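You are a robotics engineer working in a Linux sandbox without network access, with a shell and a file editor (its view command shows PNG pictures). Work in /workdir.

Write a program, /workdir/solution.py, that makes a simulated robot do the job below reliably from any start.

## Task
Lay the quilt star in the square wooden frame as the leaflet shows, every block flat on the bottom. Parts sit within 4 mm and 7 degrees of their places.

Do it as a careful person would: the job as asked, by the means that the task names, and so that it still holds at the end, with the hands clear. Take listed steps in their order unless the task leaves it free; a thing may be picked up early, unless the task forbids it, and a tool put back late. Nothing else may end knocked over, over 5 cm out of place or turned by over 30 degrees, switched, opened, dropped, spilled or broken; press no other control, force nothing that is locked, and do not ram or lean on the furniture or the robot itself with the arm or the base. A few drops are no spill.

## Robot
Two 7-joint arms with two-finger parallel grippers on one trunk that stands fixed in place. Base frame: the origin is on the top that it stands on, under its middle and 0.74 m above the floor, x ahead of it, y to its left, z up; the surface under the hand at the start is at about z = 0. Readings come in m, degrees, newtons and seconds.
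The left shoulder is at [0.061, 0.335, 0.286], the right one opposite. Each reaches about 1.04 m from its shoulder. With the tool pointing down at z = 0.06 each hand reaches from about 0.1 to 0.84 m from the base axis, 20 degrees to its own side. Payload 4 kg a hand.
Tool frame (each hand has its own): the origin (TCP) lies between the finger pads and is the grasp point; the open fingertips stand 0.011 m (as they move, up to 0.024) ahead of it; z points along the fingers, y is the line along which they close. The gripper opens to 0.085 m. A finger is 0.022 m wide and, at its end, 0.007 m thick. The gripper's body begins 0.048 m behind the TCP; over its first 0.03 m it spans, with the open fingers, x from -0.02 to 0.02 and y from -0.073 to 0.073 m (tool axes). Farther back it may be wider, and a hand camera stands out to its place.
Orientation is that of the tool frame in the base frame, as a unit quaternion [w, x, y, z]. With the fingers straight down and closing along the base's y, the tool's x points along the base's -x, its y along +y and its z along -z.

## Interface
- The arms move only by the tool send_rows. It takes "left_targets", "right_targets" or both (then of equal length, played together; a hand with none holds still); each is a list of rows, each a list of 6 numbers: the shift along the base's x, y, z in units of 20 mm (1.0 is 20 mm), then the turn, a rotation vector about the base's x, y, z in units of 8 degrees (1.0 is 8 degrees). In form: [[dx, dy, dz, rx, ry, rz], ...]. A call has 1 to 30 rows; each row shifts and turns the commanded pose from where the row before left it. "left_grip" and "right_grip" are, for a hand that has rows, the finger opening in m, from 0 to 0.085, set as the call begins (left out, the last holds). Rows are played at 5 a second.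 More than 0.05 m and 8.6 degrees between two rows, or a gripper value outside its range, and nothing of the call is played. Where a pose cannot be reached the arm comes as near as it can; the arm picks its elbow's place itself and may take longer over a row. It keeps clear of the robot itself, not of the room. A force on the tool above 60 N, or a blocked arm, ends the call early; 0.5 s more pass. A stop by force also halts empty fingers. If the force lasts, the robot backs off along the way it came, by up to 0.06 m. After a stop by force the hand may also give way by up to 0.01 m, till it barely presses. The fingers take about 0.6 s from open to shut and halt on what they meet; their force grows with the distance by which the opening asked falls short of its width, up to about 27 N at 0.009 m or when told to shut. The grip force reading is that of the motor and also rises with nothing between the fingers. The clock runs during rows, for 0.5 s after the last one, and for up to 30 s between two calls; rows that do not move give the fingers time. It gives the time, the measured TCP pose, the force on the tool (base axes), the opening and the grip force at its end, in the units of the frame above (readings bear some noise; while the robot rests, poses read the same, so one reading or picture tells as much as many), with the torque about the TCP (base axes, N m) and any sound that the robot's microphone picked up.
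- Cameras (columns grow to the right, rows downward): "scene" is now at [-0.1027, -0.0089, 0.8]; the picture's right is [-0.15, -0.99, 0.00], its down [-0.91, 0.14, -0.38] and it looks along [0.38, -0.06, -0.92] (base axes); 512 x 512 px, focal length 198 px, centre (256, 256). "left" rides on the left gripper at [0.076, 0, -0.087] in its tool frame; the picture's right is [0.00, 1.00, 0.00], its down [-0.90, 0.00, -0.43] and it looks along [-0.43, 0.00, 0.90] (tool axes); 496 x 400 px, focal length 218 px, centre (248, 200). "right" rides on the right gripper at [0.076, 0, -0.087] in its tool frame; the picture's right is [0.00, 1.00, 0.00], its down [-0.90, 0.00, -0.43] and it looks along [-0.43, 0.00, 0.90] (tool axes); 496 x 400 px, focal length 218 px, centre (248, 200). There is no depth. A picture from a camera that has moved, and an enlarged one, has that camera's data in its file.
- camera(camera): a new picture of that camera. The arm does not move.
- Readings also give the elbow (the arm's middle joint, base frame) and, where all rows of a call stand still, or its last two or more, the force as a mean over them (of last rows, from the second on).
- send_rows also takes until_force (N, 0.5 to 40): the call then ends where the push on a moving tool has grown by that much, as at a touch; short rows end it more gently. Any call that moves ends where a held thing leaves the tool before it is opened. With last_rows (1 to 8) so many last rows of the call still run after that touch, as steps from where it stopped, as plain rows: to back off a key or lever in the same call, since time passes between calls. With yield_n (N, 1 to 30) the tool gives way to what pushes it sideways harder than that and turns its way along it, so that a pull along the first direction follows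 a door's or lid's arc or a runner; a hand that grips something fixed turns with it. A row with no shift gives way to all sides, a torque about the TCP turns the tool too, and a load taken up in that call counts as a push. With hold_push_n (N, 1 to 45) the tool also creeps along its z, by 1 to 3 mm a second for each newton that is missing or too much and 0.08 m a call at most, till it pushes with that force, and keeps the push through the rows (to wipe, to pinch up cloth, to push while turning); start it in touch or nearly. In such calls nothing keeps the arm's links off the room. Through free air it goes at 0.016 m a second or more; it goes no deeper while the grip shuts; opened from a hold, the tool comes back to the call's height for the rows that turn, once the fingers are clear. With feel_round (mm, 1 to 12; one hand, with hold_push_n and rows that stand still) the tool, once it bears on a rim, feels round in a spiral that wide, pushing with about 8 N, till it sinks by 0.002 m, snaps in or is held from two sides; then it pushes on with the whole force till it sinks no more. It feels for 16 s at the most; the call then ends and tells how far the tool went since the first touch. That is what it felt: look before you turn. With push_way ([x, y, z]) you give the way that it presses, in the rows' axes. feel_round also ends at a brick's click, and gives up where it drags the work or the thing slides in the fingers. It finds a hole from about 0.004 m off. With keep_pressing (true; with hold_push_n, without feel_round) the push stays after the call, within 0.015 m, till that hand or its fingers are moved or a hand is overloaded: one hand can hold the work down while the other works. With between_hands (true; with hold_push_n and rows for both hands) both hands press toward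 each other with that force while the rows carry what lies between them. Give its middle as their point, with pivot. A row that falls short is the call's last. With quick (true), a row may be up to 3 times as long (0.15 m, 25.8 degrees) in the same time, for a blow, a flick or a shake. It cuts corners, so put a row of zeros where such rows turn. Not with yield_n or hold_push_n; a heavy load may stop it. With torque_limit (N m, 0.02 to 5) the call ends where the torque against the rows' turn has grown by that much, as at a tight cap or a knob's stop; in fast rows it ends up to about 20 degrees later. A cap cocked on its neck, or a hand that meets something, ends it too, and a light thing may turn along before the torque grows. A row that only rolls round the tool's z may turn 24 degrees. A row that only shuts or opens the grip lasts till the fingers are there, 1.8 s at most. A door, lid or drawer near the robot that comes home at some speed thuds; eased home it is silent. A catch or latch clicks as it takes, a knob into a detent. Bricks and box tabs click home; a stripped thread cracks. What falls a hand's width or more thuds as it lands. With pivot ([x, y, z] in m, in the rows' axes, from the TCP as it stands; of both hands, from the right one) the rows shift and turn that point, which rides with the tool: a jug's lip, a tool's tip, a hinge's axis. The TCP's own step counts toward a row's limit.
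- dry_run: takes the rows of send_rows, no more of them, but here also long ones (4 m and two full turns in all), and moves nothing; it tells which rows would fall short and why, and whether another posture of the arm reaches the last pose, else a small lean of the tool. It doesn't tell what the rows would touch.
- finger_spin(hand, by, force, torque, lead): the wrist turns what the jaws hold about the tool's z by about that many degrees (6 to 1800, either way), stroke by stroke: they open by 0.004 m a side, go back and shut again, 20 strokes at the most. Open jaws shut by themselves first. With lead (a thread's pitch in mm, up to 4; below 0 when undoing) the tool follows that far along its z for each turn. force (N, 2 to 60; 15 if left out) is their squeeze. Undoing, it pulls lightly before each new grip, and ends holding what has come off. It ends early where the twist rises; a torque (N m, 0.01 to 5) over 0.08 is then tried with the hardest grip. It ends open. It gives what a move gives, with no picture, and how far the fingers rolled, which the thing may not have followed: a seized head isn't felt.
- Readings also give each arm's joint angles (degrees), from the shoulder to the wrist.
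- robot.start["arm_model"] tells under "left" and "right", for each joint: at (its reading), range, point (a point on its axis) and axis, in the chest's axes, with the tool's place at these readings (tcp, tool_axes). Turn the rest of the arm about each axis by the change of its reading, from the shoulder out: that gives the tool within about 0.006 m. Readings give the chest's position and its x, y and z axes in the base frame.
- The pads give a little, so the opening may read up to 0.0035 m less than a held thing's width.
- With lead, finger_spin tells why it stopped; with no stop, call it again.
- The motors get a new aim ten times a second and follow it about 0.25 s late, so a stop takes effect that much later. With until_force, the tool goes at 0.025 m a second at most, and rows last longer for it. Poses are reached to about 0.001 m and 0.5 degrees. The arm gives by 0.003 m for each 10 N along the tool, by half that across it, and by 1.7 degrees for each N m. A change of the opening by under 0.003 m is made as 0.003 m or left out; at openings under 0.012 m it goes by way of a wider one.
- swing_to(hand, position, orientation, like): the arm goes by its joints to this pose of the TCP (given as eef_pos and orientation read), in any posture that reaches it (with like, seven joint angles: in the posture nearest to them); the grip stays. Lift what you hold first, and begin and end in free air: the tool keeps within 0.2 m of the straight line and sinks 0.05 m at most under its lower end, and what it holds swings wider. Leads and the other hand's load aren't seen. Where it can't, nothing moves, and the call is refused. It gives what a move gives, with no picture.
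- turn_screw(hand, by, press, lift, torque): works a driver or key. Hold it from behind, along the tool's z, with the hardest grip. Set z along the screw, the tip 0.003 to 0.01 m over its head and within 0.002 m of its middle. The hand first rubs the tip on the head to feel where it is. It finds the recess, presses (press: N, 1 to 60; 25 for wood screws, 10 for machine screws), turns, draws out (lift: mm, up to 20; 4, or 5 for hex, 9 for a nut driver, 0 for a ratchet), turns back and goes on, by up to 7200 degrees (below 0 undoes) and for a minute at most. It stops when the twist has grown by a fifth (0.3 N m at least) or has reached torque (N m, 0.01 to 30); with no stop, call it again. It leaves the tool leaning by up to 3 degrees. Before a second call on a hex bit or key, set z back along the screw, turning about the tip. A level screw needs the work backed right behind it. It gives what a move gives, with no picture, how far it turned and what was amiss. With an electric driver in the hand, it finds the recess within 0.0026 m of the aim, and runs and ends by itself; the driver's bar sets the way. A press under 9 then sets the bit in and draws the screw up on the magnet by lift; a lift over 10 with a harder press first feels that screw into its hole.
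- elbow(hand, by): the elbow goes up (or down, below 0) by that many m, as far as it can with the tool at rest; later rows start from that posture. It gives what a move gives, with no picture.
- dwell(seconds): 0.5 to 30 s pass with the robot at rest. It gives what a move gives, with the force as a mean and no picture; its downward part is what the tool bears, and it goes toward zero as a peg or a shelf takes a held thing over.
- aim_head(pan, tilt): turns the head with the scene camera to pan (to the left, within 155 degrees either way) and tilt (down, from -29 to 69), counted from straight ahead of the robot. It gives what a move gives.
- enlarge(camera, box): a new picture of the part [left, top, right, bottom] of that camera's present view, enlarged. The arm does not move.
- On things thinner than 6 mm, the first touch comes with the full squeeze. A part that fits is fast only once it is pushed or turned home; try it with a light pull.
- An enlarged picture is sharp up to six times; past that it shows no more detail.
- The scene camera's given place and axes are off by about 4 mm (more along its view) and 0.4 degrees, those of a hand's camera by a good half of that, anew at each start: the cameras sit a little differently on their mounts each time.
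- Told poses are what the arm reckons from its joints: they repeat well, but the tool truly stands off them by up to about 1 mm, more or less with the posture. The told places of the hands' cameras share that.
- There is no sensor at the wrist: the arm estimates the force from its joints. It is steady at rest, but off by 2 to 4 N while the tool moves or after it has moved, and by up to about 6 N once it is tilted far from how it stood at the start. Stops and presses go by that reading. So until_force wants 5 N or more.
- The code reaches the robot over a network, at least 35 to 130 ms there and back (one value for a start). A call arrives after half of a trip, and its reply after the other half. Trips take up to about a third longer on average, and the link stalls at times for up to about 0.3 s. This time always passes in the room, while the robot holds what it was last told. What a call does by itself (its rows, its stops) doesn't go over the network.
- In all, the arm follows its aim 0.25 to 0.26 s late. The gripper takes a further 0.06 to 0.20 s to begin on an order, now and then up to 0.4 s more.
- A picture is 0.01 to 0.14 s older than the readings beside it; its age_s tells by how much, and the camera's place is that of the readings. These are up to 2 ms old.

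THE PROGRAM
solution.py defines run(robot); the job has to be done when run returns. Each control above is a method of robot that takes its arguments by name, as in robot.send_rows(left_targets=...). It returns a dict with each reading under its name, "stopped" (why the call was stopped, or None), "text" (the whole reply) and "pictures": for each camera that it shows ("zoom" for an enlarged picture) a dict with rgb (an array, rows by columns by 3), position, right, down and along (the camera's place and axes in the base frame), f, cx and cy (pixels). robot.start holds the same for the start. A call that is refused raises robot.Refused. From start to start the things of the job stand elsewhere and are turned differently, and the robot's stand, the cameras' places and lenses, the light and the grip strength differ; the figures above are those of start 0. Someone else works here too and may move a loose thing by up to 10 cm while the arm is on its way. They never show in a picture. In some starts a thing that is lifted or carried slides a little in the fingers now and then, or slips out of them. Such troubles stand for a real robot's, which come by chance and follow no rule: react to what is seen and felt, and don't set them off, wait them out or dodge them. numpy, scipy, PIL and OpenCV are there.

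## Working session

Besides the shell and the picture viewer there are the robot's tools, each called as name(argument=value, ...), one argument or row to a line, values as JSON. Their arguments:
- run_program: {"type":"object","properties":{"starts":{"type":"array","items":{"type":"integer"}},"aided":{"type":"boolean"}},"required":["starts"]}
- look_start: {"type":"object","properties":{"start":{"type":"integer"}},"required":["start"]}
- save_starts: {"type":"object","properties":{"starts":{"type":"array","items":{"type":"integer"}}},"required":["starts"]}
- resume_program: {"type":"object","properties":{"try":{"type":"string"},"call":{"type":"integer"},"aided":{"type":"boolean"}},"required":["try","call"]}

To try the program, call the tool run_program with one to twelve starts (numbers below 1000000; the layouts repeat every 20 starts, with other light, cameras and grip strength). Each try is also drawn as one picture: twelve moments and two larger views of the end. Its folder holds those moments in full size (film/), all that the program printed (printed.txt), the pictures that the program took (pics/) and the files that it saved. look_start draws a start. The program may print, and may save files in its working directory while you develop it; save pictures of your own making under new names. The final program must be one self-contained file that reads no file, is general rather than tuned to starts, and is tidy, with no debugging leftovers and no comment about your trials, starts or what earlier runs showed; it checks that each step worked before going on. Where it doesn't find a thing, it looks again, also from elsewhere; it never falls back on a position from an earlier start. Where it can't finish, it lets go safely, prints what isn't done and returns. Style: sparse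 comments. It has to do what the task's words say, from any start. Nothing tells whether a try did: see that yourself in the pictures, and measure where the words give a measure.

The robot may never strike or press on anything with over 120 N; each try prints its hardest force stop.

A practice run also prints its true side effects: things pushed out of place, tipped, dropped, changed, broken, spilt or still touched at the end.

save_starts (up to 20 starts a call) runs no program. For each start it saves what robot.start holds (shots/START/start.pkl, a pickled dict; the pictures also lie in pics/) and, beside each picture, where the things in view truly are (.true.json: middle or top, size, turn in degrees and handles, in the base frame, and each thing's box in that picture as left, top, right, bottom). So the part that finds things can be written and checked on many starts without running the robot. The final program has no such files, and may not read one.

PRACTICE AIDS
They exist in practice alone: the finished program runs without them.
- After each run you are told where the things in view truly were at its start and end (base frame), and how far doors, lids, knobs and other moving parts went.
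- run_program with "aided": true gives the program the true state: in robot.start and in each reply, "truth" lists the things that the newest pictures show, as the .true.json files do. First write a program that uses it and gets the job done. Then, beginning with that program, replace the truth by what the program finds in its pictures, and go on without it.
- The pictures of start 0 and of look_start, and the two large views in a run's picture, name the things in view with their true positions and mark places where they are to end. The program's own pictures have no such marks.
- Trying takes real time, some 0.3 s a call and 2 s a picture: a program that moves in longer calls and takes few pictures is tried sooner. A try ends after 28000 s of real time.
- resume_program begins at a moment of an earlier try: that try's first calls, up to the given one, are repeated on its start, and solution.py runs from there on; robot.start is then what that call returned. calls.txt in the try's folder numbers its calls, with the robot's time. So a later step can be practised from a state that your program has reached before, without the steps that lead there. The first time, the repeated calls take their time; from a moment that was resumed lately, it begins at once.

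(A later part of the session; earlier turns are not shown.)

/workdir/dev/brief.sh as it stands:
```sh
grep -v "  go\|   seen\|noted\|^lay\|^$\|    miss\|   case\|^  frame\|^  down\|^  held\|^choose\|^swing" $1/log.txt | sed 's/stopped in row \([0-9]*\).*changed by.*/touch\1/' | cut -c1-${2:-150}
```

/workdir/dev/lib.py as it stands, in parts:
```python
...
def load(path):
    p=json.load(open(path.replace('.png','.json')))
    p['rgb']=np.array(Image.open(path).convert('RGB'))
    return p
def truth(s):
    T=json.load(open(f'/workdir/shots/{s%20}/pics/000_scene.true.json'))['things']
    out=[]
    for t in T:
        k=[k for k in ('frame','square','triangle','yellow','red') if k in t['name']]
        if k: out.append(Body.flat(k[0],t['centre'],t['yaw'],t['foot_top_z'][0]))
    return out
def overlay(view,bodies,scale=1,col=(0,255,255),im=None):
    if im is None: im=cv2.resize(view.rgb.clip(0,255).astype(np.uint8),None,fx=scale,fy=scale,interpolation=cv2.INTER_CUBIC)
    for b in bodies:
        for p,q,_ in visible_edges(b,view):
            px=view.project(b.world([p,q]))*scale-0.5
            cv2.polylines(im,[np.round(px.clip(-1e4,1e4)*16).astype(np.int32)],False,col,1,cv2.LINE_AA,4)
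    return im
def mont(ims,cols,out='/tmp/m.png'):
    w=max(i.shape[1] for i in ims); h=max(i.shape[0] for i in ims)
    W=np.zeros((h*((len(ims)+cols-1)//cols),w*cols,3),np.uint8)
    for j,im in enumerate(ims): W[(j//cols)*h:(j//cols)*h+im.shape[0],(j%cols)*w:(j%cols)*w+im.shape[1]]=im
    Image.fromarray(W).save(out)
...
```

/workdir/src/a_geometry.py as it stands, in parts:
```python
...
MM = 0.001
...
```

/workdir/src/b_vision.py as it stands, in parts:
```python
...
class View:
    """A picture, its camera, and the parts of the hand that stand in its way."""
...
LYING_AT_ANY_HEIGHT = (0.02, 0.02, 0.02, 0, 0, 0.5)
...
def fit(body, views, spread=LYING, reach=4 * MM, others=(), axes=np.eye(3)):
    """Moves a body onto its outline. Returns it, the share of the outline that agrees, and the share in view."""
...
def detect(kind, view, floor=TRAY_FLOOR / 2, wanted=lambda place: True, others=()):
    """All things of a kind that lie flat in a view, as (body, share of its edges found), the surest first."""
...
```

run_program(
  starts=[11,12,13,14,15,16],
)

```text
start 11: the program ran to its end; ended at 1400 s after 1008 calls; force stops 0; side effects: none; picture: runs/014_start11/film.png
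truly, at the start (base frame, m): square wooden frame middle [0.408, 0.002, 0.011], turned -90.0 degrees; square block middle [0.176, 0.367, 0.009], turned 142.0 degrees; square block middle [0.337, 0.366, 0.015], turned -93.0 degrees; square block middle [0.413, 0.366, 0.015], turned -89.0 degrees; square block middle [0.489, 0.366, 0.015], turned -92.0 degrees; triangle block middle [0.227, -0.345, 0.015], turned 36.0 degrees; triangle block middle [0.288, -0.286, 0.015], turned 89.0 degrees; triangle block middle [0.367, -0.29, 0.015], turned -63.0 degrees; triangle block middle [0.459, -0.319, 0.015], turned -92.0 degrees; yellow diamond block middle [0.244, 0.344, 0.019], turned -80.0 degrees; yellow diamond block middle [0.337, 0.253, 0.019], turned -93.0 degrees; yellow diamond block middle [0.416, 0.226, 0.019], turned 141.0 degrees; yellow diamond block middle [0.489, 0.253, 0.019], turned -92.0 degrees; red diamond block middle [0.231, -0.203, 0.023], turned -88.0 degrees; red diamond block middle [0.311, -0.182, 0.023], turned 96.0 degrees; red diamond block middle [0.383, -0.203, 0.023], turned -89.0 degrees
truly, at the end (base frame, m): square wooden frame middle [0.408, 0.003, 0.011], turned -90.0 degrees; square block middle [0.352, 0.058, 0.023], turned -90.0 degrees; square block middle [0.464, 0.059, 0.023], turned -180.0 degrees; square block middle [0.465, -0.053, 0.023], turned -180.0 degrees; square block middle [0.353, -0.054, 0.023], turned 90.0 degrees; triangle block middle [0.471, 0.004, 0.023], turned 91.0 degrees; triangle block middle [0.409, 0.066, 0.023], turned -180.0 degrees; triangle block middle [0.409, -0.061, 0.023], turned 0.0 degrees; triangle block middle [0.346, 0.002, 0.023], turned -90.0 degrees; yellow diamond block middle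 [0.369, -0.015, 0.027], turned -158.0 degrees; yellow diamond block middle [0.393, 0.043, 0.027], turned -67.0 degrees; yellow diamond block middle [0.448, 0.019, 0.027], turned -157.0 degrees; yellow diamond block middle [0.426, -0.038, 0.027], turned -67.0 degrees; red diamond block middle [0.24, 0.033, 0.016], turned 2.0 degrees; red diamond block middle [0.392, -0.038, 0.031], turned 67.0 degrees; red diamond block middle [0.425, 0.043, 0.031], turned -112.0 degrees
The left arm did not get clear: the arm fell short.
Not done. Blocks not in their places: 1 red. Last setback: the arm fell short.

start 12: the program ran to its end; ended at 1851 s after 1330 calls; force stops 0; side effects: none; picture: runs/014_start12/film.png
truly, at the start (base frame, m): square wooden frame middle [0.428, -0.033, 0.011], turned -92.0 degrees; square block middle [0.142, 0.133, 0.009], turned 91.0 degrees; square block middle [0.305, 0.321, 0.015], turned -56.0 degrees; square block middle [0.413, 0.316, 0.015], turned -89.0 degrees; square block middle [0.483, 0.302, 0.015], turned 127.0 degrees; triangle block middle [0.251, -0.432, 0.015], turned -167.0 degrees; triangle block middle [0.321, -0.356, 0.015], turned -54.0 degrees; triangle block middle [0.409, -0.358, 0.015], turned 59.0 degrees; triangle block middle [0.472, -0.36, 0.015], turned -84.0 degrees; yellow diamond block middle [0.261, 0.203, 0.019], turned -88.0 degrees; yellow diamond block middle [0.321, 0.225, 0.019], turned 98.0 degrees; yellow diamond block middle [0.413, 0.203, 0.019], turned -89.0 degrees; yellow diamond block middle [0.489, 0.203, 0.019], turned -92.0 degrees; red diamond block middle [0.23, -0.278, 0.023], turned -80.0 degrees; red diamond block middle [0.305, -0.266, 0.023], turned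 -85.0 degrees; red diamond block middle [0.38, -0.255, 0.023], turned -81.0 degrees
truly, at the end (base frame, m): square wooden frame middle [0.429, -0.033, 0.011], turned -92.0 degrees; square block middle [0.371, -0.086, 0.023], turned -2.0 degrees; square block middle [0.375, 0.025, 0.023], turned -92.0 degrees; square block middle [0.487, 0.021, 0.023], turned 178.0 degrees; square block middle [0.482, -0.091, 0.023], turned 88.0 degrees; triangle block middle [0.366, -0.029, 0.023], turned -92.0 degrees; triangle block middle [0.433, 0.03, 0.023], turned 178.0 degrees; triangle block middle [0.492, -0.034, 0.023], turned 88.0 degrees; triangle block middle [0.426, -0.096, 0.023], turned -2.0 degrees; yellow diamond block middle [0.387, -0.048, 0.027], turned 21.0 degrees; yellow diamond block middle [0.413, 0.009, 0.027], turned 110.0 degrees; yellow diamond block middle [0.469, -0.018, 0.027], turned -160.0 degrees; yellow diamond block middle [0.444, -0.072, 0.027], turned -70.0 degrees; red diamond block middle [0.412, -0.072, 0.031], turned -115.0 degrees; red diamond block middle [0.391, -0.015, 0.031], turned 155.0 degrees; red diamond block middle [0.447, 0.006, 0.031], turned -115.0 degrees
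The star is laid.

start 13: the program ran to its end; ended at 1222 s after 824 calls; force stops 0; side effects: none; picture: runs/014_start13/film.png
truly, at the start (base frame, m): square wooden frame middle [0.418, 0.045, 0.011], turned 86.0 degrees; square block middle [0.109, 0.18, 0.009], turned -172.0 degrees; square block middle [0.337, 0.366, 0.015], turned -93.0 degrees; square block middle [0.421, 0.381, 0.015], turned 35.0 degrees; square block middle [0.489, 0.366, 0.015], turned -92.0 degrees; triangle block middle [0.266, -0.372, 0.015], turned -100.0 degrees; triangle block middle [0.326, -0.328, 0.015], turned -81.0 degrees; triangle block middle [0.4, -0.311, 0.015], turned -77.0 degrees; triangle block middle [0.475, -0.295, 0.015], turned -80.0 degrees; yellow diamond block middle [0.171, 0.334, 0.013], turned 93.0 degrees; yellow diamond block middle [0.337, 0.253, 0.019], turned -93.0 degrees; yellow diamond block middle [0.413, 0.253, 0.019], turned -89.0 degrees; yellow diamond block middle [0.489, 0.253, 0.019], turned -92.0 degrees; red diamond block middle [0.227, -0.23, 0.023], turned -76.0 degrees; red diamond block middle [0.3, -0.236, 0.023], turned 141.0 degrees; red diamond block middle [0.376, -0.197, 0.023], turned -77.0 degrees
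truly, at the end (base frame, m): square wooden frame middle [0.419, 0.045, 0.011], turned 86.0 degrees; square block middle [0.367, 0.104, 0.023], turned -94.0 degrees; square block middle [0.479, 0.097, 0.023], turned 176.0 degrees; square block middle [0.36, -0.008, 0.023], turned -94.0 degrees; square block middle [0.472, -0.014, 0.023], turned 86.0 degrees; triangle block middle [0.356, 0.049, 0.023], turned -94.0 degrees; triangle block middle [0.424, 0.108, 0.023], turned -4.0 degrees; triangle block middle [0.416, -0.018, 0.023], turned -4.0 degrees; triangle block middle [0.482, 0.042, 0.023], turned 86.0 degrees; yellow diamond block middle [0.379, 0.032, 0.027], turned 19.0 degrees; yellow diamond block middle [0.461, 0.06, 0.027], turned -161.0 degrees; yellow diamond block middle [0.405, 0.086, 0.027], turned -71.0 degrees; yellow diamond block middle [0.434, 0.005, 0.027], turned -72.0 degrees; red diamond block middle [0.402, 0.007, 0.031], turned -116.0 degrees; red diamond block middle [0.439, 0.083, 0.031], turned 64.0 degrees; red diamond block middle [0.459, 0.025, 0.031], turned -27.0 degrees
The star is laid.

start 14: the program ran to its end; ended at 1340 s after 1136 calls; force stops 0; side effects: none; picture: runs/014_start14/film.png
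truly, at the start (base frame, m): square wooden frame middle [0.363, -0.014, 0.011], turned -83.0 degrees; square block middle [0.226, 0.235, 0.015], turned -65.0 degrees; square block middle [0.287, 0.316, 0.015], turned -93.0 degrees; square block middle [0.363, 0.316, 0.015], turned -89.0 degrees; square block middle [0.439, 0.316, 0.015], turned -92.0 degrees; triangle block middle [0.21, -0.362, 0.015], turned -85.0 degrees; triangle block middle [0.286, -0.358, 0.015], turned -90.0 degrees; triangle block middle [0.362, -0.353, 0.015], turned -86.0 degrees; triangle block middle [0.427, -0.351, 0.015], turned 11.0 degrees; yellow diamond block middle [0.135, 0.13, 0.013], turned -45.0 degrees; yellow diamond block middle [0.293, 0.174, 0.019], turned 0.0 degrees; yellow diamond block middle [0.363, 0.203, 0.019], turned -89.0 degrees; yellow diamond block middle [0.446, 0.187, 0.019], turned 68.0 degrees; red diamond block middle [0.204, -0.245, 0.023], turned -85.0 degrees; red diamond block middle [0.279, -0.241, 0.023], turned -90.0 degrees; red diamond block middle [0.355, -0.237, 0.023], turned -86.0 degrees
truly, at the end (base frame, m): square wooden frame middle [0.363, -0.013, 0.011], turned -83.0 degrees; square block middle [0.27, 0.01, 0.031], turned -111.0 degrees; square block middle [0.195, 0.05, 0.009], turned -23.0 degrees; square block middle [0.423, -0.042, 0.023], turned -173.0 degrees; square block middle [0.311, -0.055, 0.023], turned -173.0 degrees; triangle block middle [0.21, -0.362, 0.015], turned -85.0 degrees; triangle block middle [0.286, -0.358, 0.015], turned -90.0 degrees; triangle block middle [0.362, -0.353, 0.015], turned -86.0 degrees; triangle block middle [0.427, -0.351, 0.015], turned 11.0 degrees; yellow diamond block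 middle [0.131, 0.132, 0.013], turned -46.0 degrees; yellow diamond block middle [0.293, 0.174, 0.019], turned 0.0 degrees; yellow diamond block middle [0.362, 0.203, 0.019], turned -90.0 degrees; yellow diamond block middle [0.446, 0.187, 0.019], turned 68.0 degrees; red diamond block middle [0.204, -0.245, 0.023], turned -85.0 degrees; red diamond block middle [0.279, -0.241, 0.023], turned -90.0 degrees; red diamond block middle [0.355, -0.237, 0.023], turned -86.0 degrees
Not done. Blocks not in their places: 2 square, 4 triangle, 4 yellow, 4 red. Last setback: a block slipped out.

start 15: the program ran to its end; ended at 1124 s after 747 calls; force stops 0; side effects: none; picture: runs/014_start15/film.png
truly, at the start (base frame, m): square wooden frame middle [0.409, -0.039, 0.011], turned -98.0 degrees; square block middle [0.259, 0.182, 0.015], turned 49.0 degrees; square block middle [0.337, 0.316, 0.015], turned -93.0 degrees; square block middle [0.411, 0.302, 0.015], turned -95.0 degrees; square block middle [0.489, 0.316, 0.015], turned -92.0 degrees; triangle block middle [0.231, -0.408, 0.015], turned -142.0 degrees; triangle block middle [0.299, -0.379, 0.015], turned -102.0 degrees; triangle block middle [0.385, -0.34, 0.015], turned 84.0 degrees; triangle block middle [0.449, -0.403, 0.015], turned -101.0 degrees; yellow diamond block middle [0.17, 0.31, 0.013], turned 99.0 degrees; yellow diamond block middle [0.337, 0.203, 0.019], turned -93.0 degrees; yellow diamond block middle [0.414, 0.223, 0.019], turned -18.0 degrees; yellow diamond block middle [0.489, 0.203, 0.019], turned -92.0 degrees; red diamond block middle [0.243, -0.252, 0.023], turned -97.0 degrees; red diamond block middle [0.318, -0.264, 0.023], turned -102.0 degrees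; red diamond block middle [0.394, -0.246, 0.023], turned -64.0 degrees
truly, at the end (base frame, m): square wooden frame middle [0.409, -0.039, 0.011], turned -98.0 degrees; square block middle [0.346, -0.086, 0.023], turned -7.0 degrees; square block middle [0.457, -0.102, 0.023], turned 172.0 degrees; square block middle [0.361, 0.024, 0.023], turned 172.0 degrees; square block middle [0.472, 0.009, 0.023], turned 172.0 degrees; triangle block middle [0.472, -0.048, 0.023], turned 82.0 degrees; triangle block middle [0.419, 0.023, 0.023], turned 172.0 degrees; triangle block middle [0.348, -0.031, 0.023], turned -98.0 degrees; triangle block middle [0.403, -0.102, 0.023], turned -8.0 degrees; yellow diamond block middle [0.421, -0.081, 0.027], turned 105.0 degrees; yellow diamond block middle [0.451, -0.028, 0.027], turned -165.0 degrees; yellow diamond block middle [0.369, -0.049, 0.027], turned 15.0 degrees; yellow diamond block middle [0.4, 0.003, 0.027], turned 105.0 degrees; red diamond block middle [0.388, -0.077, 0.031], turned -122.0 degrees; red diamond block middle [0.372, -0.017, 0.031], turned -30.0 degrees; red diamond block middle [0.446, -0.061, 0.031], turned -30.0 degrees
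The star is laid.

start 16: the program ran to its end; ended at 5440 s after 1797 calls; force stops 0; side effects: none; picture: runs/014_start16/film.png
truly, at the start (base frame, m): square wooden frame middle [0.405, 0.039, 0.011], turned 11.0 degrees; square block middle [0.168, 0.355, 0.009], turned 10.0 degrees; square block middle [0.324, 0.343, 0.015], turned 39.0 degrees; square block middle [0.413, 0.366, 0.015], turned -89.0 degrees; square block middle [0.481, 0.378, 0.015], turned -56.0 degrees; triangle block middle [0.257, -0.32, 0.015], turned -123.0 degrees; triangle block middle [0.339, -0.308, 0.015], turned -107.0 degrees; triangle block middle [0.404, -0.298, 0.015], turned -89.0 degrees; triangle block middle [0.472, -0.315, 0.015], turned 144.0 degrees; yellow diamond block middle [0.252, 0.319, 0.019], turned -74.0 degrees; yellow diamond block middle [0.324, 0.208, 0.019], turned -171.0 degrees; yellow diamond block middle [0.413, 0.253, 0.019], turned -89.0 degrees; yellow diamond block middle [0.489, 0.253, 0.019], turned -92.0 degrees; red diamond block middle [0.252, -0.181, 0.023], turned -88.0 degrees; red diamond block middle [0.328, -0.181, 0.023], turned -93.0 degrees; red diamond block middle [0.383, -0.21, 0.023], turned 93.0 degrees
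truly, at the end (base frame, m): square wooden frame middle [0.405, 0.038, 0.011], turned 11.0 degrees; square block middle [0.361, -0.027, 0.023], turned -79.0 degrees; square block middle [0.471, -0.006, 0.023], turned -79.0 degrees; square block middle [0.339, 0.083, 0.023], turned -169.0 degrees; square block middle [0.449, 0.103, 0.023], turned -79.0 degrees; triangle block middle [0.417, -0.023, 0.023], turned 11.0 degrees; triangle block middle [0.343, 0.027, 0.023], turned -79.0 degrees; triangle block middle [0.245, 0.019, 0.016], turned 48.0 degrees; triangle block middle [0.393, 0.1, 0.023], turned 12.0 degrees; yellow diamond block middle [0.252, 0.319, 0.019], turned -74.0 degrees; yellow diamond block middle [0.324, 0.208, 0.019], turned -172.0 degrees; yellow diamond block middle [0.413, 0.253, 0.019], turned -89.0 degrees; yellow diamond block middle [0.489, 0.253, 0.019], turned -92.0 degrees; red diamond block middle [0.252, -0.181, 0.023], turned -88.0 degrees; red diamond block middle [0.33, -0.18, 0.023], turned -90.0 degrees; red diamond block middle [0.383, -0.21, 0.023], turned 93.0 degrees
Not done. Blocks not in their places: 1 triangle, 4 yellow, 4 red. Last setback: a triangle block was not found.
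```

```bash
cd /workdir && for s in 11 12 13 14 15 16; do echo $s drops $(grep -c DROP runs/014_start$s/log.txt) slips $(grep -c "left the tool" runs/014_start$s/log.txt) elbow $(grep -c "  elbow" runs/014_start$s/log.txt) $(grep TROUBLE runs/014_start$s/log.txt | cut -c9-50 | sort | uniq -c | tr -s ' ' | tr '\n' ';'); done; n=$(grep -n "TROUBLE the arm fell" runs/014_start11/log.txt | head -1 | cut -d: -f1); sed -n "$((n-14)),$((n+10))p" runs/014_start11/log.txt | cut -c1-230
```

```text
11 drops 9 slips 0 elbow 1 1 a block does not go in; 9 test drop; 37 the arm fell short;
12 drops 18 slips 2 elbow 3 2 a block slipped out; 18 test drop; 3 the frame was not found;
13 drops 9 slips 0 elbow 1 9 test drop;
14 drops 6 slips 5 elbow 1 13 a block does not go in; 5 a block slipped out; 6 test drop; 2 the arm fell short; 2 the frame is not where it was; 1 the grip missed;
15 drops 7 slips 0 elbow 1 7 test drop; 1 the grip missed;
16 drops 6 slips 0 elbow 1 37 a triangle block was not found; 6 test drop; 4 the arm fell short; 4 the grip missed;
   noted red [365.3 23.9 45.5] 165.2 2
take left [365.3 23.9 45.5] -18 slant 46 cost 14.4 open 0.043
  go l 1352 aim [308.0 -1.5 101.3] err [0.9 -1.3 0.6] [0.1 0.1 0.5] F (0.3,0.2,1.9) gap 0.0433 j7 -91.9 el [9.7 4.3 59.1]  
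  check [-0.3 -0.2 0.0] 0.2 0.98 0.95
  go l 1353 aim [311.5 9.5 85.3] err [0.6 -0.4 0.2] [0.1 0.1 0.2] F (-0.7,-1.4,2.2) gap 0.0433 j7 -94.6 el [9.8 3.6 58.4]  
  go l 1356 aim [317.1 28.5 59.1] err [0.5 -0.4 0.7] [0.0 0.1 0.3] F (0.1,-2.6,2.2) gap 0.0433 j7 -99.4 el [9.9 2.3 57.1]  
  go l 1357 aim [317.1 28.5 59.1] err [0.5 -0.4 0.7] [0.0 0.1 0.3] F (0.2,-2.5,1.6) gap 0.0332 j7 -99.4 el [9.9 2.3 57.1]  
  places 120 1249 79 5.969
aside [242.0 24.0 32.5] -169 tilt 34
  go l 1361 aim [201.5 4.8 68.0] err [0.6 -0.5 0.7] [0.0 -0.2 0.2] F (-1.3,0.8,1.1) gap 0.0332 j7 -76.5 el [11.5 -3.7 48.4]  
  go l 1363 aim [201.5 4.8 42.0] err [0.4 -0.5 6.1] [-0.1 -0.2 0.2] F (0.9,0,0.4) gap 0.0328 j7 -77.1 el [11.5 -4.4 47.0] stopped in row 9 (left hand): the force on the tool changed by as much as w 
  go l 1364 aim [201.9 4.3 48.1] err [0.1 -0.2 -0.1] [0.0 0.0 0.0] F (1.1,-0.2,0.9) gap 0.0397 j7 -77.1 el [11.5 -4.5 47.0]  
  go l 1365 aim [195.1 -14.4 61.5] err [4.3 10.4 -8.3] [0.0 0.0 0.0] F (0.3,1.6,0.1) gap 0.0397 j7 -76.6 el [11.2 -4.5 46.9]  
FAIL left [195.1 -14.4 61.5] -19 the arm fell short
TROUBLE the arm fell short
dry left [259.8 41.5 150.0] 226 0 left hand would fall short: row 3 (row 3: the arm would meet the other arm; short by 0.017 m and 0.0 degrees; another posture of the arm reaches the l
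dry left [245.3 48.4 150.0] 263 0 left hand would fall short: row 3 (row 3: the arm would meet the other arm; short by 0.017 m and 0.0 degrees; another posture of the arm reaches the l
dry left [298.1 43.0 150.0] 231 0 left hand would fall short: row 3 (row 3: the arm would meet the other arm; short by 0.017 m and 0.0 degrees; another posture of the arm reaches the l
dry left [283.1 48.6 150.0] 268 0 left hand would fall short: row 3 (row 3: the arm would meet the other arm; short by 0.017 m and 0.0 degrees; another posture of the arm reaches the l
dry left [336.5 44.2 150.0] 236 0 left hand would fall short: row 3 (row 3: the arm would meet the other arm; short by 0.017 m and 0.0 degrees; another posture of the arm reaches the l
dry left [321.1 48.6 150.0] -87 0 left hand would fall short: row 3 (row 3: the arm would meet the other arm; short by 0.017 m and 0.0 degrees; another posture of the arm reaches the l
dry left [375.0 45.2 150.0] 240 0 left hand would fall short: row 3 (row 3: the arm would meet the other arm; short by 0.017 m and 0.0 degrees; another posture of the arm reaches the l
dry left [359.3 48.4 150.0] -83 0 left hand would fall short: row 3 (row 3: the arm would meet the other arm; short by 0.017 m and 0.0 degrees; another posture of the arm reaches the l
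dry left [229.6 45.1 150.0] -59 0 left hand would fall short: row 3 (row 3: the arm would meet the other arm; short by 0.017 m and 0.0 degrees; another posture of the arm reaches the l
dry left [267.7 43.8 150.0] -54 0 left hand would fall short: row 3 (row 3: the arm would meet the other arm; short by 0.017 m and 0.0 degrees; another posture of the arm reaches the l
```

```bash
cd /workdir && bash dev/brief.sh runs/014_start14 130 | grep -v "survey\|locate  *square [0-9]" | tail -n +25 | head -70
```

```text
  check [0.1 0.1 0.0] 0.1 1 1
take left [365.1 265.4 14.5] 77 slant 0 cost 0.1 open 0.055
  check [0.3 -0.1 0.0] -0.1 1 1
TROUBLE a block slipped out
  neighbour yellow [-1.2 0.3 -1.6] 0.94 1
  neighbour yellow [0.3 0.0 -1.6] 0.92 1
  neighbour yellow [2.0 -20.9 3.5] 0.97 1
relocate square [378.4 193.3 14.5] [397.5 192.4 28.4] 90 0.99
  loose square [397.5 192.4 28.4] 77 tilt 90 foot 5.7
calibrated right [-2.0 0.4 -1.8 -0.6 -1.5 -0.5] [0.5 0.0 -0.3]
take right [397.5 192.4 28.4] 77 slant 0 cost 0.7 open 0.027
  check [-0.6 -0.4 0.0] -0.1 1 1
  places 120 881 74 6.289
aside [194.0 84.0 25.3] 77 tilt 34
  neighbour yellow [-1.2 -15.8 -1.8] 0.99 1
relocate square [193.8 83.7 21.0] [198.5 82.9 9.1] 1 0.95
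  loose square [198.5 82.8 8.5] 76 tilt 0 foot 0
take right [222.7 254.4 12.2] 26 slant 0 cost 0 open 0.055
  look [-1.7 -8.8 3.0] -0.7 foot 6.7 0.37 1
relocate square [222.7 254.4 12.2] [225.9 234.7 16.1] 2 1
  loose square [225.8 234.4 14.5] 25 tilt 0 foot 6
take right [198.5 82.8 8.5] 76 slant 0 cost 0 open 0.055
  check [-0.2 -0.1 0.0] 0.1 1 1
FAIL right [301.2 54.9 71.5] 97 a block does not go in
TROUBLE a block does not go in
  places 120 838 79 0.3644
aside [194.0 60.0 14.5] 36 tilt 0
take right [193.6 61.1 9.4] 37 slant 0 cost 0 open 0.055
  look [1.7 -0.1 0.2] -0.3 foot 1.2 1 1
take right [225.8 234.4 14.5] 25 slant 0 cost 0 open 0.055
  check [0.0 0.3 0.0] -0.1 1 1
FAIL right [301.8 54.2 72.0] 7 a block does not go in
TROUBLE a block does not go in
  places 120 839 79 0.3402
aside [194.0 48.0 14.5] 7 tilt 0
take left [194.1 48.1 9.4] -83 slant 0 cost 0.7 open 0.055
  look [-2.2 -0.1 0.3] 0 foot 1.2 1 1
FAIL left [192.0 48.6 32.4] -83 the grip missed
TROUBLE the grip missed
relocate square [192.0 48.6 8.5] [94.3 52.8 8.7] 1 1
  loose square [94.2 52.8 8.5] 5 tilt 0 foot 0
take left [94.2 52.8 8.5] 5 slant 0 cost 1.7 open 0.055
  check [0.5 0.2 0.0] -0.2 1 1
FAIL left [300.5 54.5 72.1] -83 a block does not go in
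TROUBLE a block does not go in
  places 120 982 77 0.3548
aside [194.0 48.0 14.5] -54 tilt 0
take left [193.3 47.7 9.3] -54 slant 0 cost 0 open 0.055
  look [1.3 -0.6 0.3] 0.1 foot 1.2 1 1
FAIL left [300.4 54.1 71.6] 7 a block does not go in
TROUBLE a block does not go in
  places 120 984 77 0.3651
aside [194.0 48.0 14.5] -113 tilt 0
take left [193.7 48.7 9.3] 247 slant 0 cost 0 open 0.055
  look [0.4 0.5 0.6] -0.1 foot 1.4 1 1
DROP square [274.2 52.4 88.8]
TROUBLE test drop
relocate square [274.6 52.4 14.5] [162.8 17.1 8.7] 0 1
  loose square [162.6 17.0 8.5] -10 tilt 0 foot 0
take left [162.6 17.0 8.5] -10 slant 0 cost 0 open 0.055
  check [0.6 0.1 0.0] 0.1 1 1
FAIL left [300.6 54.5 72.1] 187 a block does not go in
TROUBLE a block does not go in
  places 120 978 77 0.3607
aside [194.0 60.0 14.5] -53 tilt 0
take left [193.9 59.2 9.4] -53 slant 0 cost 0 open 0.055
  look [1.3 0.4 0.5] 0.1 foot 1.3 1 1
FAIL left [407.7 67.3 72.3] 7 a block does not go in
TROUBLE a block does not go in
  places 120 971 76 0.685
```

```bash
cd /workdir && n=$(grep -n "does not go in" runs/014_start14/log.txt | head -1 | cut -d: -f1); sed -n "$((n-42)),$((n))p" runs/014_start14/log.txt | sed 's/stopped in row \([0-9]*\).*changed by.*/touch\1/' | cut -c1-170 | head -30; echo; n=$(grep -n "the grip missed" runs/014_start14/log.txt | head -1 | cut -d: -f1); sed -n "$((n-8)),$((n))p" runs/014_start14/log.txt | cut -c1-170;  bash dev/brief.sh runs/014_start14 130 | grep -v "survey\|locate  *square [0-9]" | head -25
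```

```text
  frame [-0.6 -0.9 0.4] -0.12 0.44 0.54
  go r 248.8 aim [299.8 54.2 71.1] err [-0.5 1.3 1.8] [-0.2 0.0 -0.1] F (1,0.3,-0.2) gap 0.0451 j7 5.6 el [30.8 -17.9 59.1]  
  go r 250.5 aim [299.8 54.2 56.6] err [-0.3 1.3 1.5] [-0.2 0.0 -0.1] F (2,-0.1,0.1) gap 0.0451 j7 4.6 el [31.2 -17.2 58.3]  
    miss [0.3 -1.2 -1.5 0.1]
  go r 251.3 aim [300.0 53.2 55.2] err [-0.5 1.0 1.4] [-0.2 0.0 -0.1] F (1.3,0.6,0) gap 0.0451 j7 4.5 el [31.2 -17.2 58.3]  
    miss [0.3 0.1 -0.0 0.1]
  go r 252.3 aim [297.2 55.4 47.7] err [2.5 -1.3 6.4] [-0.2 0.0 -0.1] F (0.6,0.8,1.1) gap 0.0451 j7 4.4 el [31.3 -17.1 58.2] touch3
  down [-2.7 -2.4 8.0] -0.07 True
  go r 253.5 aim [299.7 54.1 71.5] err [-0.2 0.2 0.4] [0.0 0.0 0.0] F (0.5,0.2,-1.3) gap 0.0451 j7 5.7 el [30.8 -17.9 59.1]  
  held [0.1 0.2 -0.1] [-0.0 0.0 -0.0] 1
   case case_019_measure_frame_rim_50.pkl
  frame [0.3 0.0 0.4] -0.02 0.5 0.54
  go r 254.4 aim [299.9 54.2 70.9] err [-0.5 0.2 0.7] [-0.1 -0.0 -0.0] F (0.4,0.1,-1.4) gap 0.0451 j7 5.7 el [30.8 -17.9 59.1]  
  go r 256.1 aim [299.9 54.2 56.4] err [-0.4 -0.2 0.6] [-0.1 -0.0 -0.0] F (0.3,0.9,-0.2) gap 0.0451 j7 4.7 el [31.2 -17.2 58.4]  
    miss [0.4 0.2 -0.6 0.0]
  go r 257.3 aim [297.1 56.4 48.9] err [2.7 -2.1 7.7] [-0.1 -0.0 -0.0] F (0.1,0.2,0.7) gap 0.0451 j7 4.8 el [31.2 -17.2 58.4] touch3
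  down [-2.4 -2.5 10.7] -0.04 True
  go r 258.5 aim [299.8 54.3 71.5] err [0.3 -0.3 0.3] [0.0 0.0 0.0] F (1.1,1.7,-1.9) gap 0.0451 j7 6 el [30.8 -17.9 59.1]  
  held [0.4 -0.0 1.6] [-0.0 0.3 0.1] 1
   case case_020_measure_frame_rim_49.pkl
  frame [-0.4 0.5 0.6] -0.05 0.49 0.54
  go r 259.4 aim [299.6 54.4 72.7] err [-0.6 -0.1 -0.0] [0.1 0.0 -0.1] F (1.4,1.1,-0.9) gap 0.0451 j7 5.9 el [30.7 -17.9 59.2]  
  go r 261.1 aim [298.8 54.3 58.2] err [-0.2 -0.6 0.2] [0.1 0.0 -0.1] F (1.2,-0.2,1) gap 0.0451 j7 4.9 el [31.0 -17.2 58.5]  
    miss [0.2 0.6 -0.2 0.1]
  go r 261.8 aim [299.0 54.8 58.1] err [-0.5 0.0 0.4] [0.1 0.0 -0.1] F (1.5,-0.5,0.2) gap 0.0451 j7 4.9 el [31.0 -17.2 58.5]  
    miss [0.3 -0.5 -0.3 0.1]
  go r 262.6 aim [299.3 54.3 57.9] err [0.3 0.5 0.5] [0.1 0.0 0.3] F (0.9,0.6,0.4) gap 0.0451 j7 5.4 el [31.1 -17.2 58.4]  
    miss [-0.8 -0.6 -0.2 -0.4]
  go r 263.3 aim [298.6 53.8 57.7] err [-0.0 0.0 0.5] [0.2 -0.1 0.2] F (0.8,0.8,0.4) gap 0.0451 j7 4.9 el [31.0 -17.2 58.5]  
    miss [0.2 0.4 0.0 0.1]

take left [194.1 48.1 9.4] -83 slant 0 cost 0.7 open 0.055
  go l 359.3 aim [194.1 48.1 66.0] err [-0.1 0.2 0.8] [0.2 -0.1 -0.0] F (-0.3,0.3,3) gap 0.0552 j7 -18.1 el [23.0 20.0 64.8]  
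  look [-2.2 -0.1 0.3] 0 foot 1.2 1 1
  go l 361.5 aim [192.0 48.6 45.0] err [-1.1 0.4 0.5] [0.2 -0.1 -0.1] F (-1.2,0,2.4) gap 0.0552 j7 -22.2 el [23.1 17.7 63.9]  
  go l 362.9 aim [192.8 48.2 32.0] err [-0.7 0.9 0.1] [0.2 -0.1 -0.1] F (-2.1,0.1,1.9) gap 0.0552 j7 -24.2 el [23.2 16.3 63.1]  
  go l 364.2 aim [192.8 48.2 32.0] err [-0.7 0.9 0.1] [0.2 -0.1 -0.1] F (-2.1,0.1,1.8) gap 0 j7 -24.2 el [23.2 16.2 63.1]  
  go l 365.3 aim [192.8 48.2 32.0] err [-0.7 0.9 0.1] [0.2 -0.1 -0.1] F (-2,0,1.9) gap 0.008 j7 -24.2 el [23.2 16.2 63.1]  
  go l 366.7 aim [192.8 48.1 56.0] err [-0.4 0.7 -0.4] [0.3 -0.1 -0.1] F (-2.4,-1.9,3.1) gap 0.008 j7 -20.1 el [23.0 18.8 64.4]  
FAIL left [192.0 48.6 32.4] -83 the grip missed
  elbow l 0.04 [22.7 23.9 66.1] [1.0 -0.2 0.9]
calibrated left [-1.6 -1.9 -2.3 -0.1 -0.3 -0.0] [2.3 7.6 0.0]
take left [359.4 337.1 11.3] 1 slant 0 cost 0.7 open 0.055
  look [4.3 -20.9 4.5] -0.4 foot 7.3 1 0.89
take left [363.1 316.2 14.5] 1 slant 0 cost 0 open 0.055
  look [0.7 -0.4 1.3] -0.1 foot 7.3 1 1
DROP square [378.7 231.9 89.0]
TROUBLE test drop
  neighbour yellow [3.0 -20.7 2.3] 1 1
  neighbour yellow [3.3 -21.8 3.4] 1 1
relocate square [378.2 232.6 14.5] [368.0 288.1 14.9] 3 1
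  loose square [367.9 288.1 14.5] -179 tilt 0 foot 6
take left [434.9 337.3 12.1] -2 slant 0 cost 0 open 0.055
  look [5.3 -14.9 3.5] -0.1 foot 7.2 0.46 1
relocate square [434.9 337.3 12.1] [439.5 315.8 14.9] 1 1
  loose square [439.5 315.9 14.5] -2 tilt 0 foot 6
take left [367.9 288.1 14.5] 1 slant 0 cost 0 open 0.055
  check [-0.2 -0.2 0.0] -0 1 1
DROP square [367.5 287.3 92.9]
TROUBLE test drop
  neighbour yellow [0.2 -0.4 1.0] 0.92 1
relocate square [368.0 287.2 14.5] [365.1 265.3 14.9] 2 0.98
  loose square [365.1 265.4 14.5] 77 tilt 0 foot 6
take left [439.5 315.9 14.5] -2 slant 0 cost 0 open 0.055
  check [0.1 0.1 0.0] 0.1 1 1
```

View /workdir/runs/014_start14/film.png

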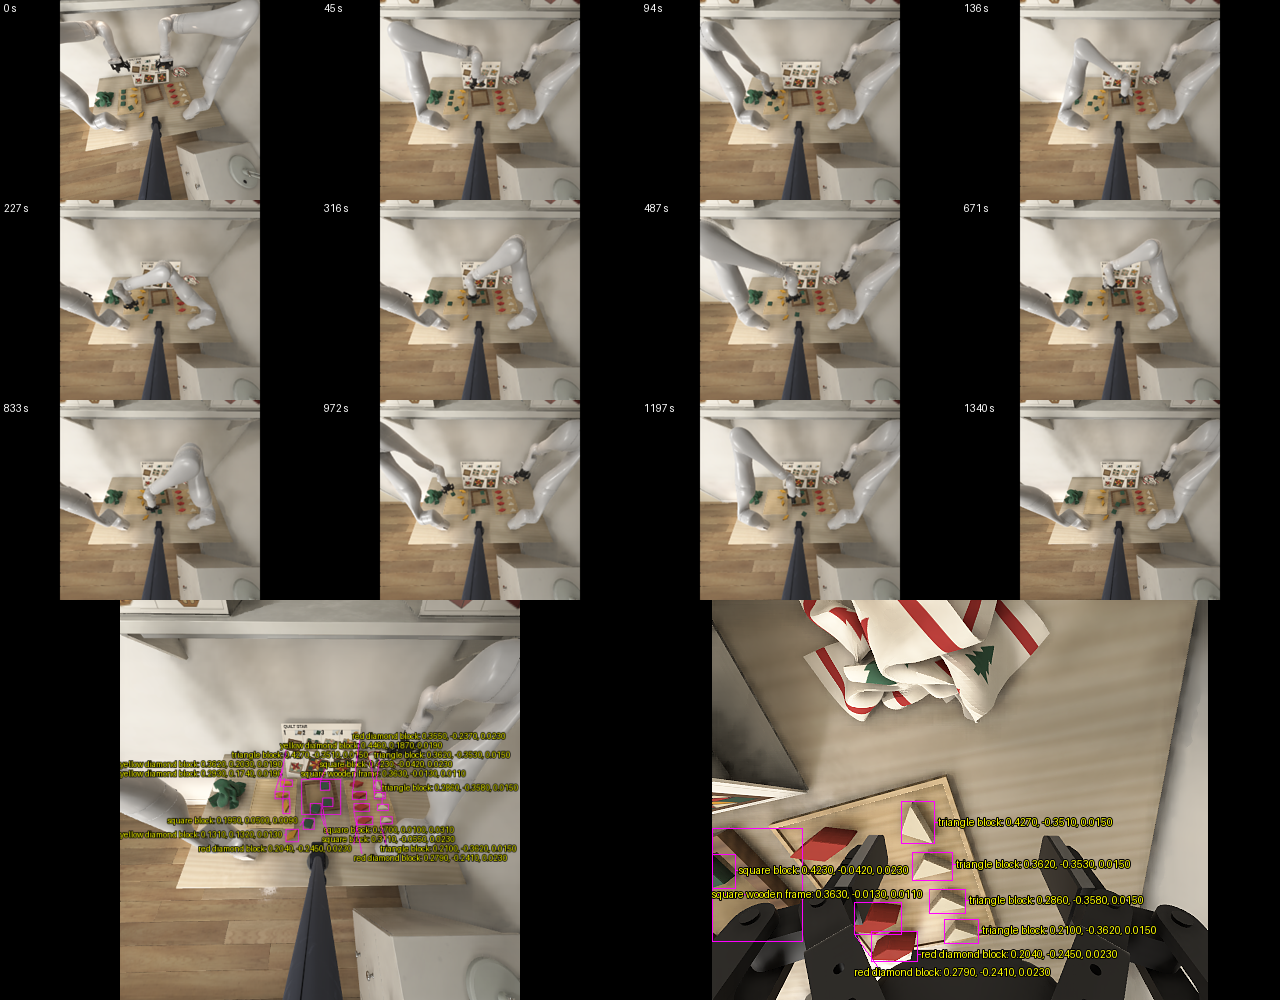

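```bash
cd /workdir && grep -n "survey\|calibr\|^  frame" runs/014_start14/log.txt | cut -c1-140 | head -24; ls runs/014_start14/pics | head -20; python3 - <<'E'
import sys; sys.path.insert(0,'/workdir/dev')
from lib import *
fs=sorted(glob.glob('runs/014_start14/pics/*.png'))
ims=[]
T=[b for b in truth(14) if b.kind=='frame'][0]
for f in fs[:14]:
    if 'zoom' not in f: continue
    v=View(load(f))
    r=detect('frame',v,0.0)
    print(f,[((b.pos*1e3).round(1),round(b.yaw,1),round(q,2)) for b,q in r], fit(T,[v],LYING_AT_ANY_HEIGHT,8*MM)[1:])
    ims.append(overlay(v,[b for b,q in r]))
mont(ims[1:2]+ims[3:6],4)
E
```

```text
6:survey frames (([358.4 -0.5 7.7],7.3,0.82))
28:calibrated left [-1.6 -1.9 -2.3 -0.1 -0.3 -0.0] [2.3 7.6 0.0]
104:  frame [-0.6 0.5 0.1] 0.31 0.56 0.56
125:  frame [0.1 -0.5 0.3] -0.25 0.73 0.91
151:survey frames (([360.7 7.0 7.7],7.3,0.8))
170:calibrated right [-2.0 0.4 -1.8 -0.6 -1.5 -0.5] [0.5 0.0 -0.3]
194:  frame [0.1 0.3 0.1] -0.01 0.64 0.85
220:  frame [-0.6 -0.9 0.4] -0.12 0.44 0.54
231:  frame [0.3 0.0 0.4] -0.02 0.5 0.54
240:  frame [-0.4 0.5 0.6] -0.05 0.49 0.54
255:  frame [0.2 0.2 0.6] 0 0.5 0.54
283:  frame [-0.2 0.5 0.3] 0.21 0.55 0.57
301:  frame [0.6 -0.6 0.2] 0.07 0.69 0.85
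315:  frame [-0.4 0.1 0.4] -0.06 0.5 0.33
324:  frame [-0.2 -0.1 0.6] -0.05 0.5 0.33
339:  frame [0.4 -0.1 0.5] 0.02 0.49 0.32
347:  frame [-0.4 0.2 0.5] 0.03 0.49 0.31
393:  frame [0.3 -0.3 0.4] 0.08 0.85 0.37
407:  frame [-0.3 0.1 0.4] 0.01 0.76 0.36
417:  frame [0.3 0.3 0.4] -0.03 0.82 0.36
427:  frame [-0.0 -0.3 0.3] -0 0.83 0.37
454:  frame [0.3 0.2 0.4] 0.11 0.49 0.33
466:  frame [0.1 -0.0 0.5] -0.01 0.49 0.33
476:  frame [-0.3 -0.1 0.1] -0.05 0.49 0.33
000_left.json
000_left.png
000_right.json
000_right.png
000_scene.json
000_scene.png
008_scene.json
008_scene.png
009_zoom.json
009_zoom.png
010_zoom.json
010_zoom.png
011_zoom.json
011_zoom.png
015_zoom.json
015_zoom.png
020_zoom.json
020_zoom.png
024_zoom.json
024_zoom.png
runs/014_start14/pics/009_zoom.png [] (np.float64(0.8333333333333334), np.float64(0.35036496350364965))
runs/014_start14/pics/010_zoom.png [(array([358.4,  -0.5,   7.7]), np.float64(7.3), np.float64(0.82))] (np.float64(0.5955882352941176), np.float64(1.0))
runs/014_start14/pics/011_zoom.png [] (np.float64(0.19444444444444445), np.float64(0.26277372262773724))
runs/014_start14/pics/015_zoom.png [(array([362.5, -17.1,  10.3]), np.float64(6.8), np.float64(0.92))] (np.float64(0.989247311827957), np.float64(0.9393939393939394))
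runs/014_start14/pics/020_zoom.png [(array([360.2, -13.1,  10. ]), np.float64(6.8), np.float64(0.81))] (np.float64(0.9583333333333334), np.float64(0.8484848484848485))
runs/014_start14/pics/024_zoom.png [(array([364.2, -11.1,  10. ]), np.float64(6.8), np.float64(0.85))] (np.float64(0.9491525423728814), np.float64(0.8894472361809045))
runs/014_start14/pics/027_zoom.png [] (0.0, np.float64(0.0))
runs/014_start14/pics/031_zoom.png [] (0.0, np.float64(0.0))
runs/014_start14/pics/044_zoom.png [] (0.0, np.float64(0.0))
runs/014_start14/pics/047_zoom.png [] (np.float64(1.0), np.float64(0.16751269035532995))
```

View /tmp/m.png

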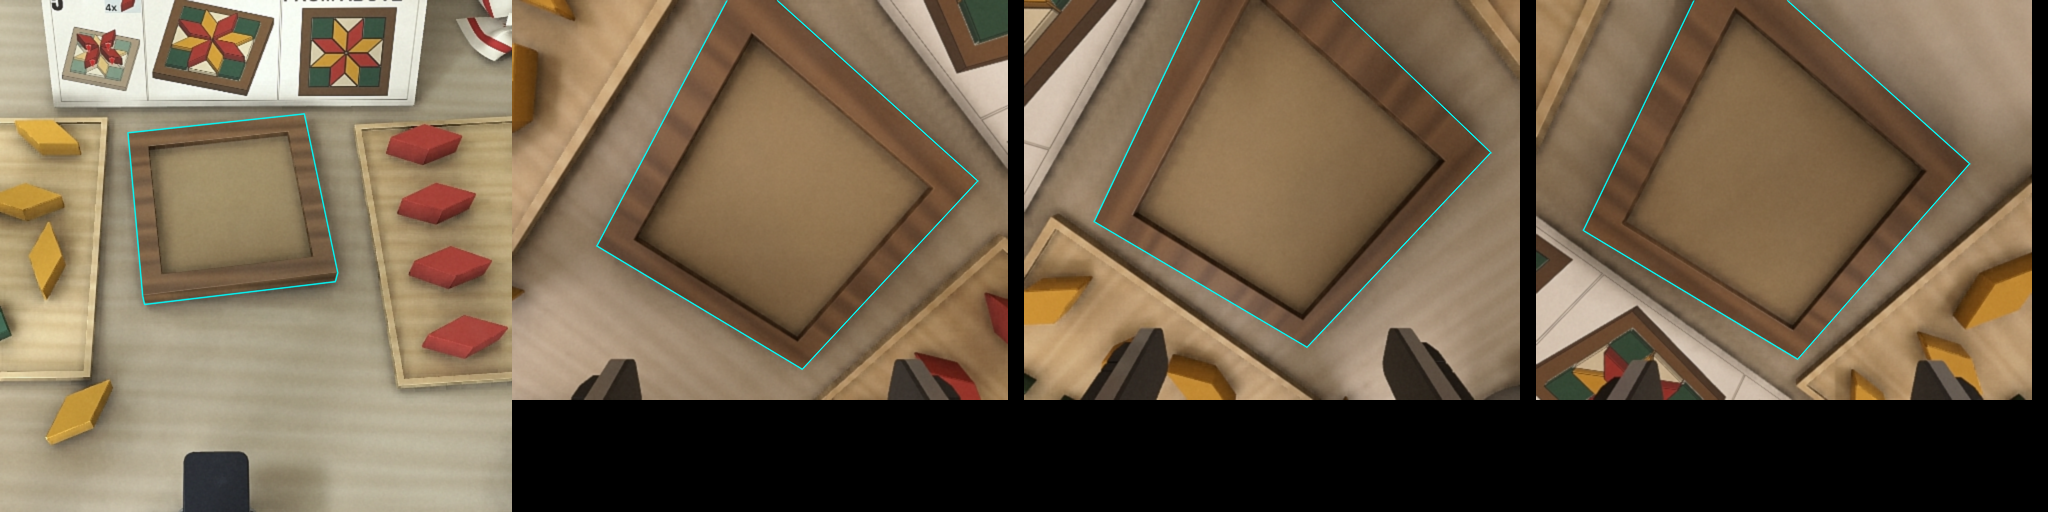

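```bash
cd /workdir && cat runs/014_start1[12356]/log.txt runs/012_*/log.txt | grep "^  frame" | awk '{print $(NF-1),$NF}' | python3 -c "
import sys,numpy as np
a=np.loadtxt(sys.stdin); 
for n,m in (('hover',a[:,1]<0.6),('inspect',a[:,1]>=0.6)): print(n,m.sum(),np.sort(a[m,0])[:14],np.median(a[m,0]))"; grep -h calibrated runs/014*/log.txt runs/012*/log.txt | cut -d']' -f2 | tr '\n' ' '; echo; grep -n -B3 -A2 "frame was not found" runs/014_start12/log.txt | cut -c1-150 | head -12; n=$(grep -n "not found" runs/014_start16/log.txt | head -1 | cut -d: -f1); head -$((n+2)) runs/014_start16/log.txt > /tmp/log.txt; bash dev/brief.sh /tmp 150 | tail -48
```

```text
hover 226 [0.46 0.49 0.49 0.49 0.51 0.51 0.58 0.59 0.61 0.64 0.65 0.68 0.68 0.68] 0.99
inspect 96 [0.81 0.89 0.9  0.91 0.94 0.94 0.94 0.95 0.95 0.96 0.96 0.96 0.96 0.96] 0.99
 [6.9 -4.2 0.0  [1.8 1.2 0.2  [-0.5 -2.0 0.0  [0.2 -0.6 -0.1  [-7.1 5.0 0.0  [-0.1 1.0 0.3  [2.3 7.6 0.0  [0.5 0.0 -0.3  [5.2 2.5 0.0  [0.1 1.4 -0.2  [-2.8 1.0 0.0  [-0.1 -1.2 -0.1  [-3.8 2.7 0.0  [-0.8 -0.9 -0.3  [1.4 2.2 0.0  [0.8 -0.6 -0.3  [-6.3 -3.7 0.0  [0.4 0.9 -0.1  [2.7 -6.6 0.0  [-0.9 -1.9 -0.1  [7.5 3.2 0.0  [0.7 0.8 -0.1  [-2.1 5.4 0.0  [-0.3 1.0 0.4 
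4-swing right 10.2 [490.2 -430.7 169.9] None (-13.1,26.3,0.5,99.4,-0.5,54.3,0.7)
5-swing left 18.1 [210.3 619.9 180.3] None (-59.7,12.2,3.9,119.1,-1.2,48.7,1.7)
6-survey frames ()
7:TROUBLE the frame was not found
8-survey frames ()
9:TROUBLE the frame was not found
10-survey frames ()
11:TROUBLE the frame was not found
12-survey frames (([428.0 -30.9 14.8],-2.2,0.61))
13-   noted square [415.5 320.1 11.9] 1.1 1
relocate triangle [451.9 -23.1 14.5] [566.0 -22.4 20.3] 14 0.5
   locate triangle 39.3 s (([487.1 -78.4 17.4],89,0.76),([508.6 -128.2 19.5],3,0.55),([505.6 -65.3 15.3],88,0.49))
relocate triangle [566.0 -22.4 20.3] [487.1 -78.4 17.4] 89 0.76
  loose triangle [487.1 -78.4 17.4] 35 tilt 89 foot 0.7
survey frames (([404.5 38.6 17.4],11.2,0.88))
take left [487.1 -78.4 17.4] 215 slant 1 cost 1.2 open 0.027
  check [0.9 1.1 0.0] -2 0.79 1
  places 120 1130 69 6.268
aside [266.0 -60.0 21.9] 122 tilt 34
   locate triangle 25.1 s (([259.1 -61.3 8.2],3,0.84),([338.7 -133.4 16.5],2,0.45),([374.1 -130.0 24.7],77,0.38))
relocate triangle [265.5 -59.5 17.3] [259.1 -61.3 8.2] 3 0.84
  loose triangle [259.1 -62.1 8.5] 123 tilt 0 foot 0
take left [259.1 -62.1 8.5] -57 slant 0 cost 0 open 0.04182
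  check [-0.3 -0.1 0.0] 0.2 0.92 1
DROP triangle [465.5 47.7 72.7]
TROUBLE test drop
   locate triangle 36.2 s (([451.2 45.6 29.0],85,0.6),([365.0 131.6 38.5],55,0.44),([575.9 7.4 45.6],88,0.39))
relocate triangle [465.0 47.4 14.5] [451.2 45.6 29.0] 85 0.6
  loose triangle [451.2 45.6 29.0] 110 tilt 85 foot 14
survey frames (([404.4 38.4 17.6],11.2,0.9))
take left [451.2 45.6 29.0] -77 slant 5 cost 1.2 open 0.027
  check [-1.1 -0.1 0.0] 1.8 0.57 1
FAIL left [456.1 39.8 77.3] -75 the grip missed
TROUBLE the grip missed
   locate triangle 29.3 s (([451.0 46.1 30.7],88,0.79),([433.1 -64.2 39.0],66,0.36),([455.1 -58.8 47.6],63,0.27))
relocate triangle [450.1 45.5 29.0] [451.0 46.1 30.7] 88 0.79
  loose triangle [451.0 46.1 30.7] -75 tilt 88 foot 13.7
survey frames (([404.5 38.4 17.5],11.2,0.88))
take right [451.0 46.1 30.7] 105 slant 2 cost 0.9 open 0.027
  check [-0.6 -1.3 0.0] -0.5 0.66 1
  places 120 1118 70 6.197
aside [254.0 12.0 22.0] -135 tilt 34
   locate triangle 21.7 s (([253.0 29.0 19.5],87,0.41),([334.4 22.0 34.2],43,0.37),([255.5 -17.5 42.7],90,0.06))
relocate triangle [252.1 10.7 22.9] [253.0 29.0 19.5] 87 0.41
survey frames (([404.4 38.5 17.6],11.2,0.91))
   locate triangle 16.9 s (([479.3 124.2 60.1],66,0.4),([100.5 463.7 40.9],90,0.3),([501.1 131.2 32.6],69,0.27))
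   locate triangle 31.8 s (([325.4 26.1 65.5],61,1))
   locate triangle 30.5 s (([256.5 -320.5 24.0],4,0.98))
   locate triangle 17.7 s (([149.8 -67.5 16.1],25,0),([160.5 -89.6 32.1],25,0),([171.1 -109.8 47.0],55,0))
   locate triangle 28.3 s (([80.3 -294.9 30.8],88,0.55),([477.1 -379.6 15.5],63,0.41),([57.4 -297.3 19.6],61,0.3))
   locate triangle 22 s (([420.2 180.1 9.8],4,0.57),([397.5 160.0 37.0],52,0.55),([253.4 -311.0 30.6],5,0.49))
   locate triangle 29.5 s (([263.8 82.0 13.3],90,0),([275.5 62.9 29.3],90,0),([287.1 43.8 45.3],90,0))
   locate triangle 21.1 s (([148.7 66.2 19.5],55,0),([159.8 88.4 35.5],55,0),([268.9 145.4 14.2],25,0))
   locate triangle 22.6 s (([78.8 654.9 16.1],25,0),([93.8 634.9 32.1],25,0),([108.3 616.6 47.0],55,0))
   locate triangle 18.8 s (([103.2 462.7 19.5],55,0),([110.6 438.7 35.5],55,0),([66.3 320.6 15.7],55,0))
   locate triangle 25.8 s (([126.7 506.0 19.5],55,0),([146.7 491.1 35.5],55,0))
TROUBLE a triangle block was not found
take left [261.5 -325.6 11.9] 237 slant 0 cost 0.8 open 0.04182
```

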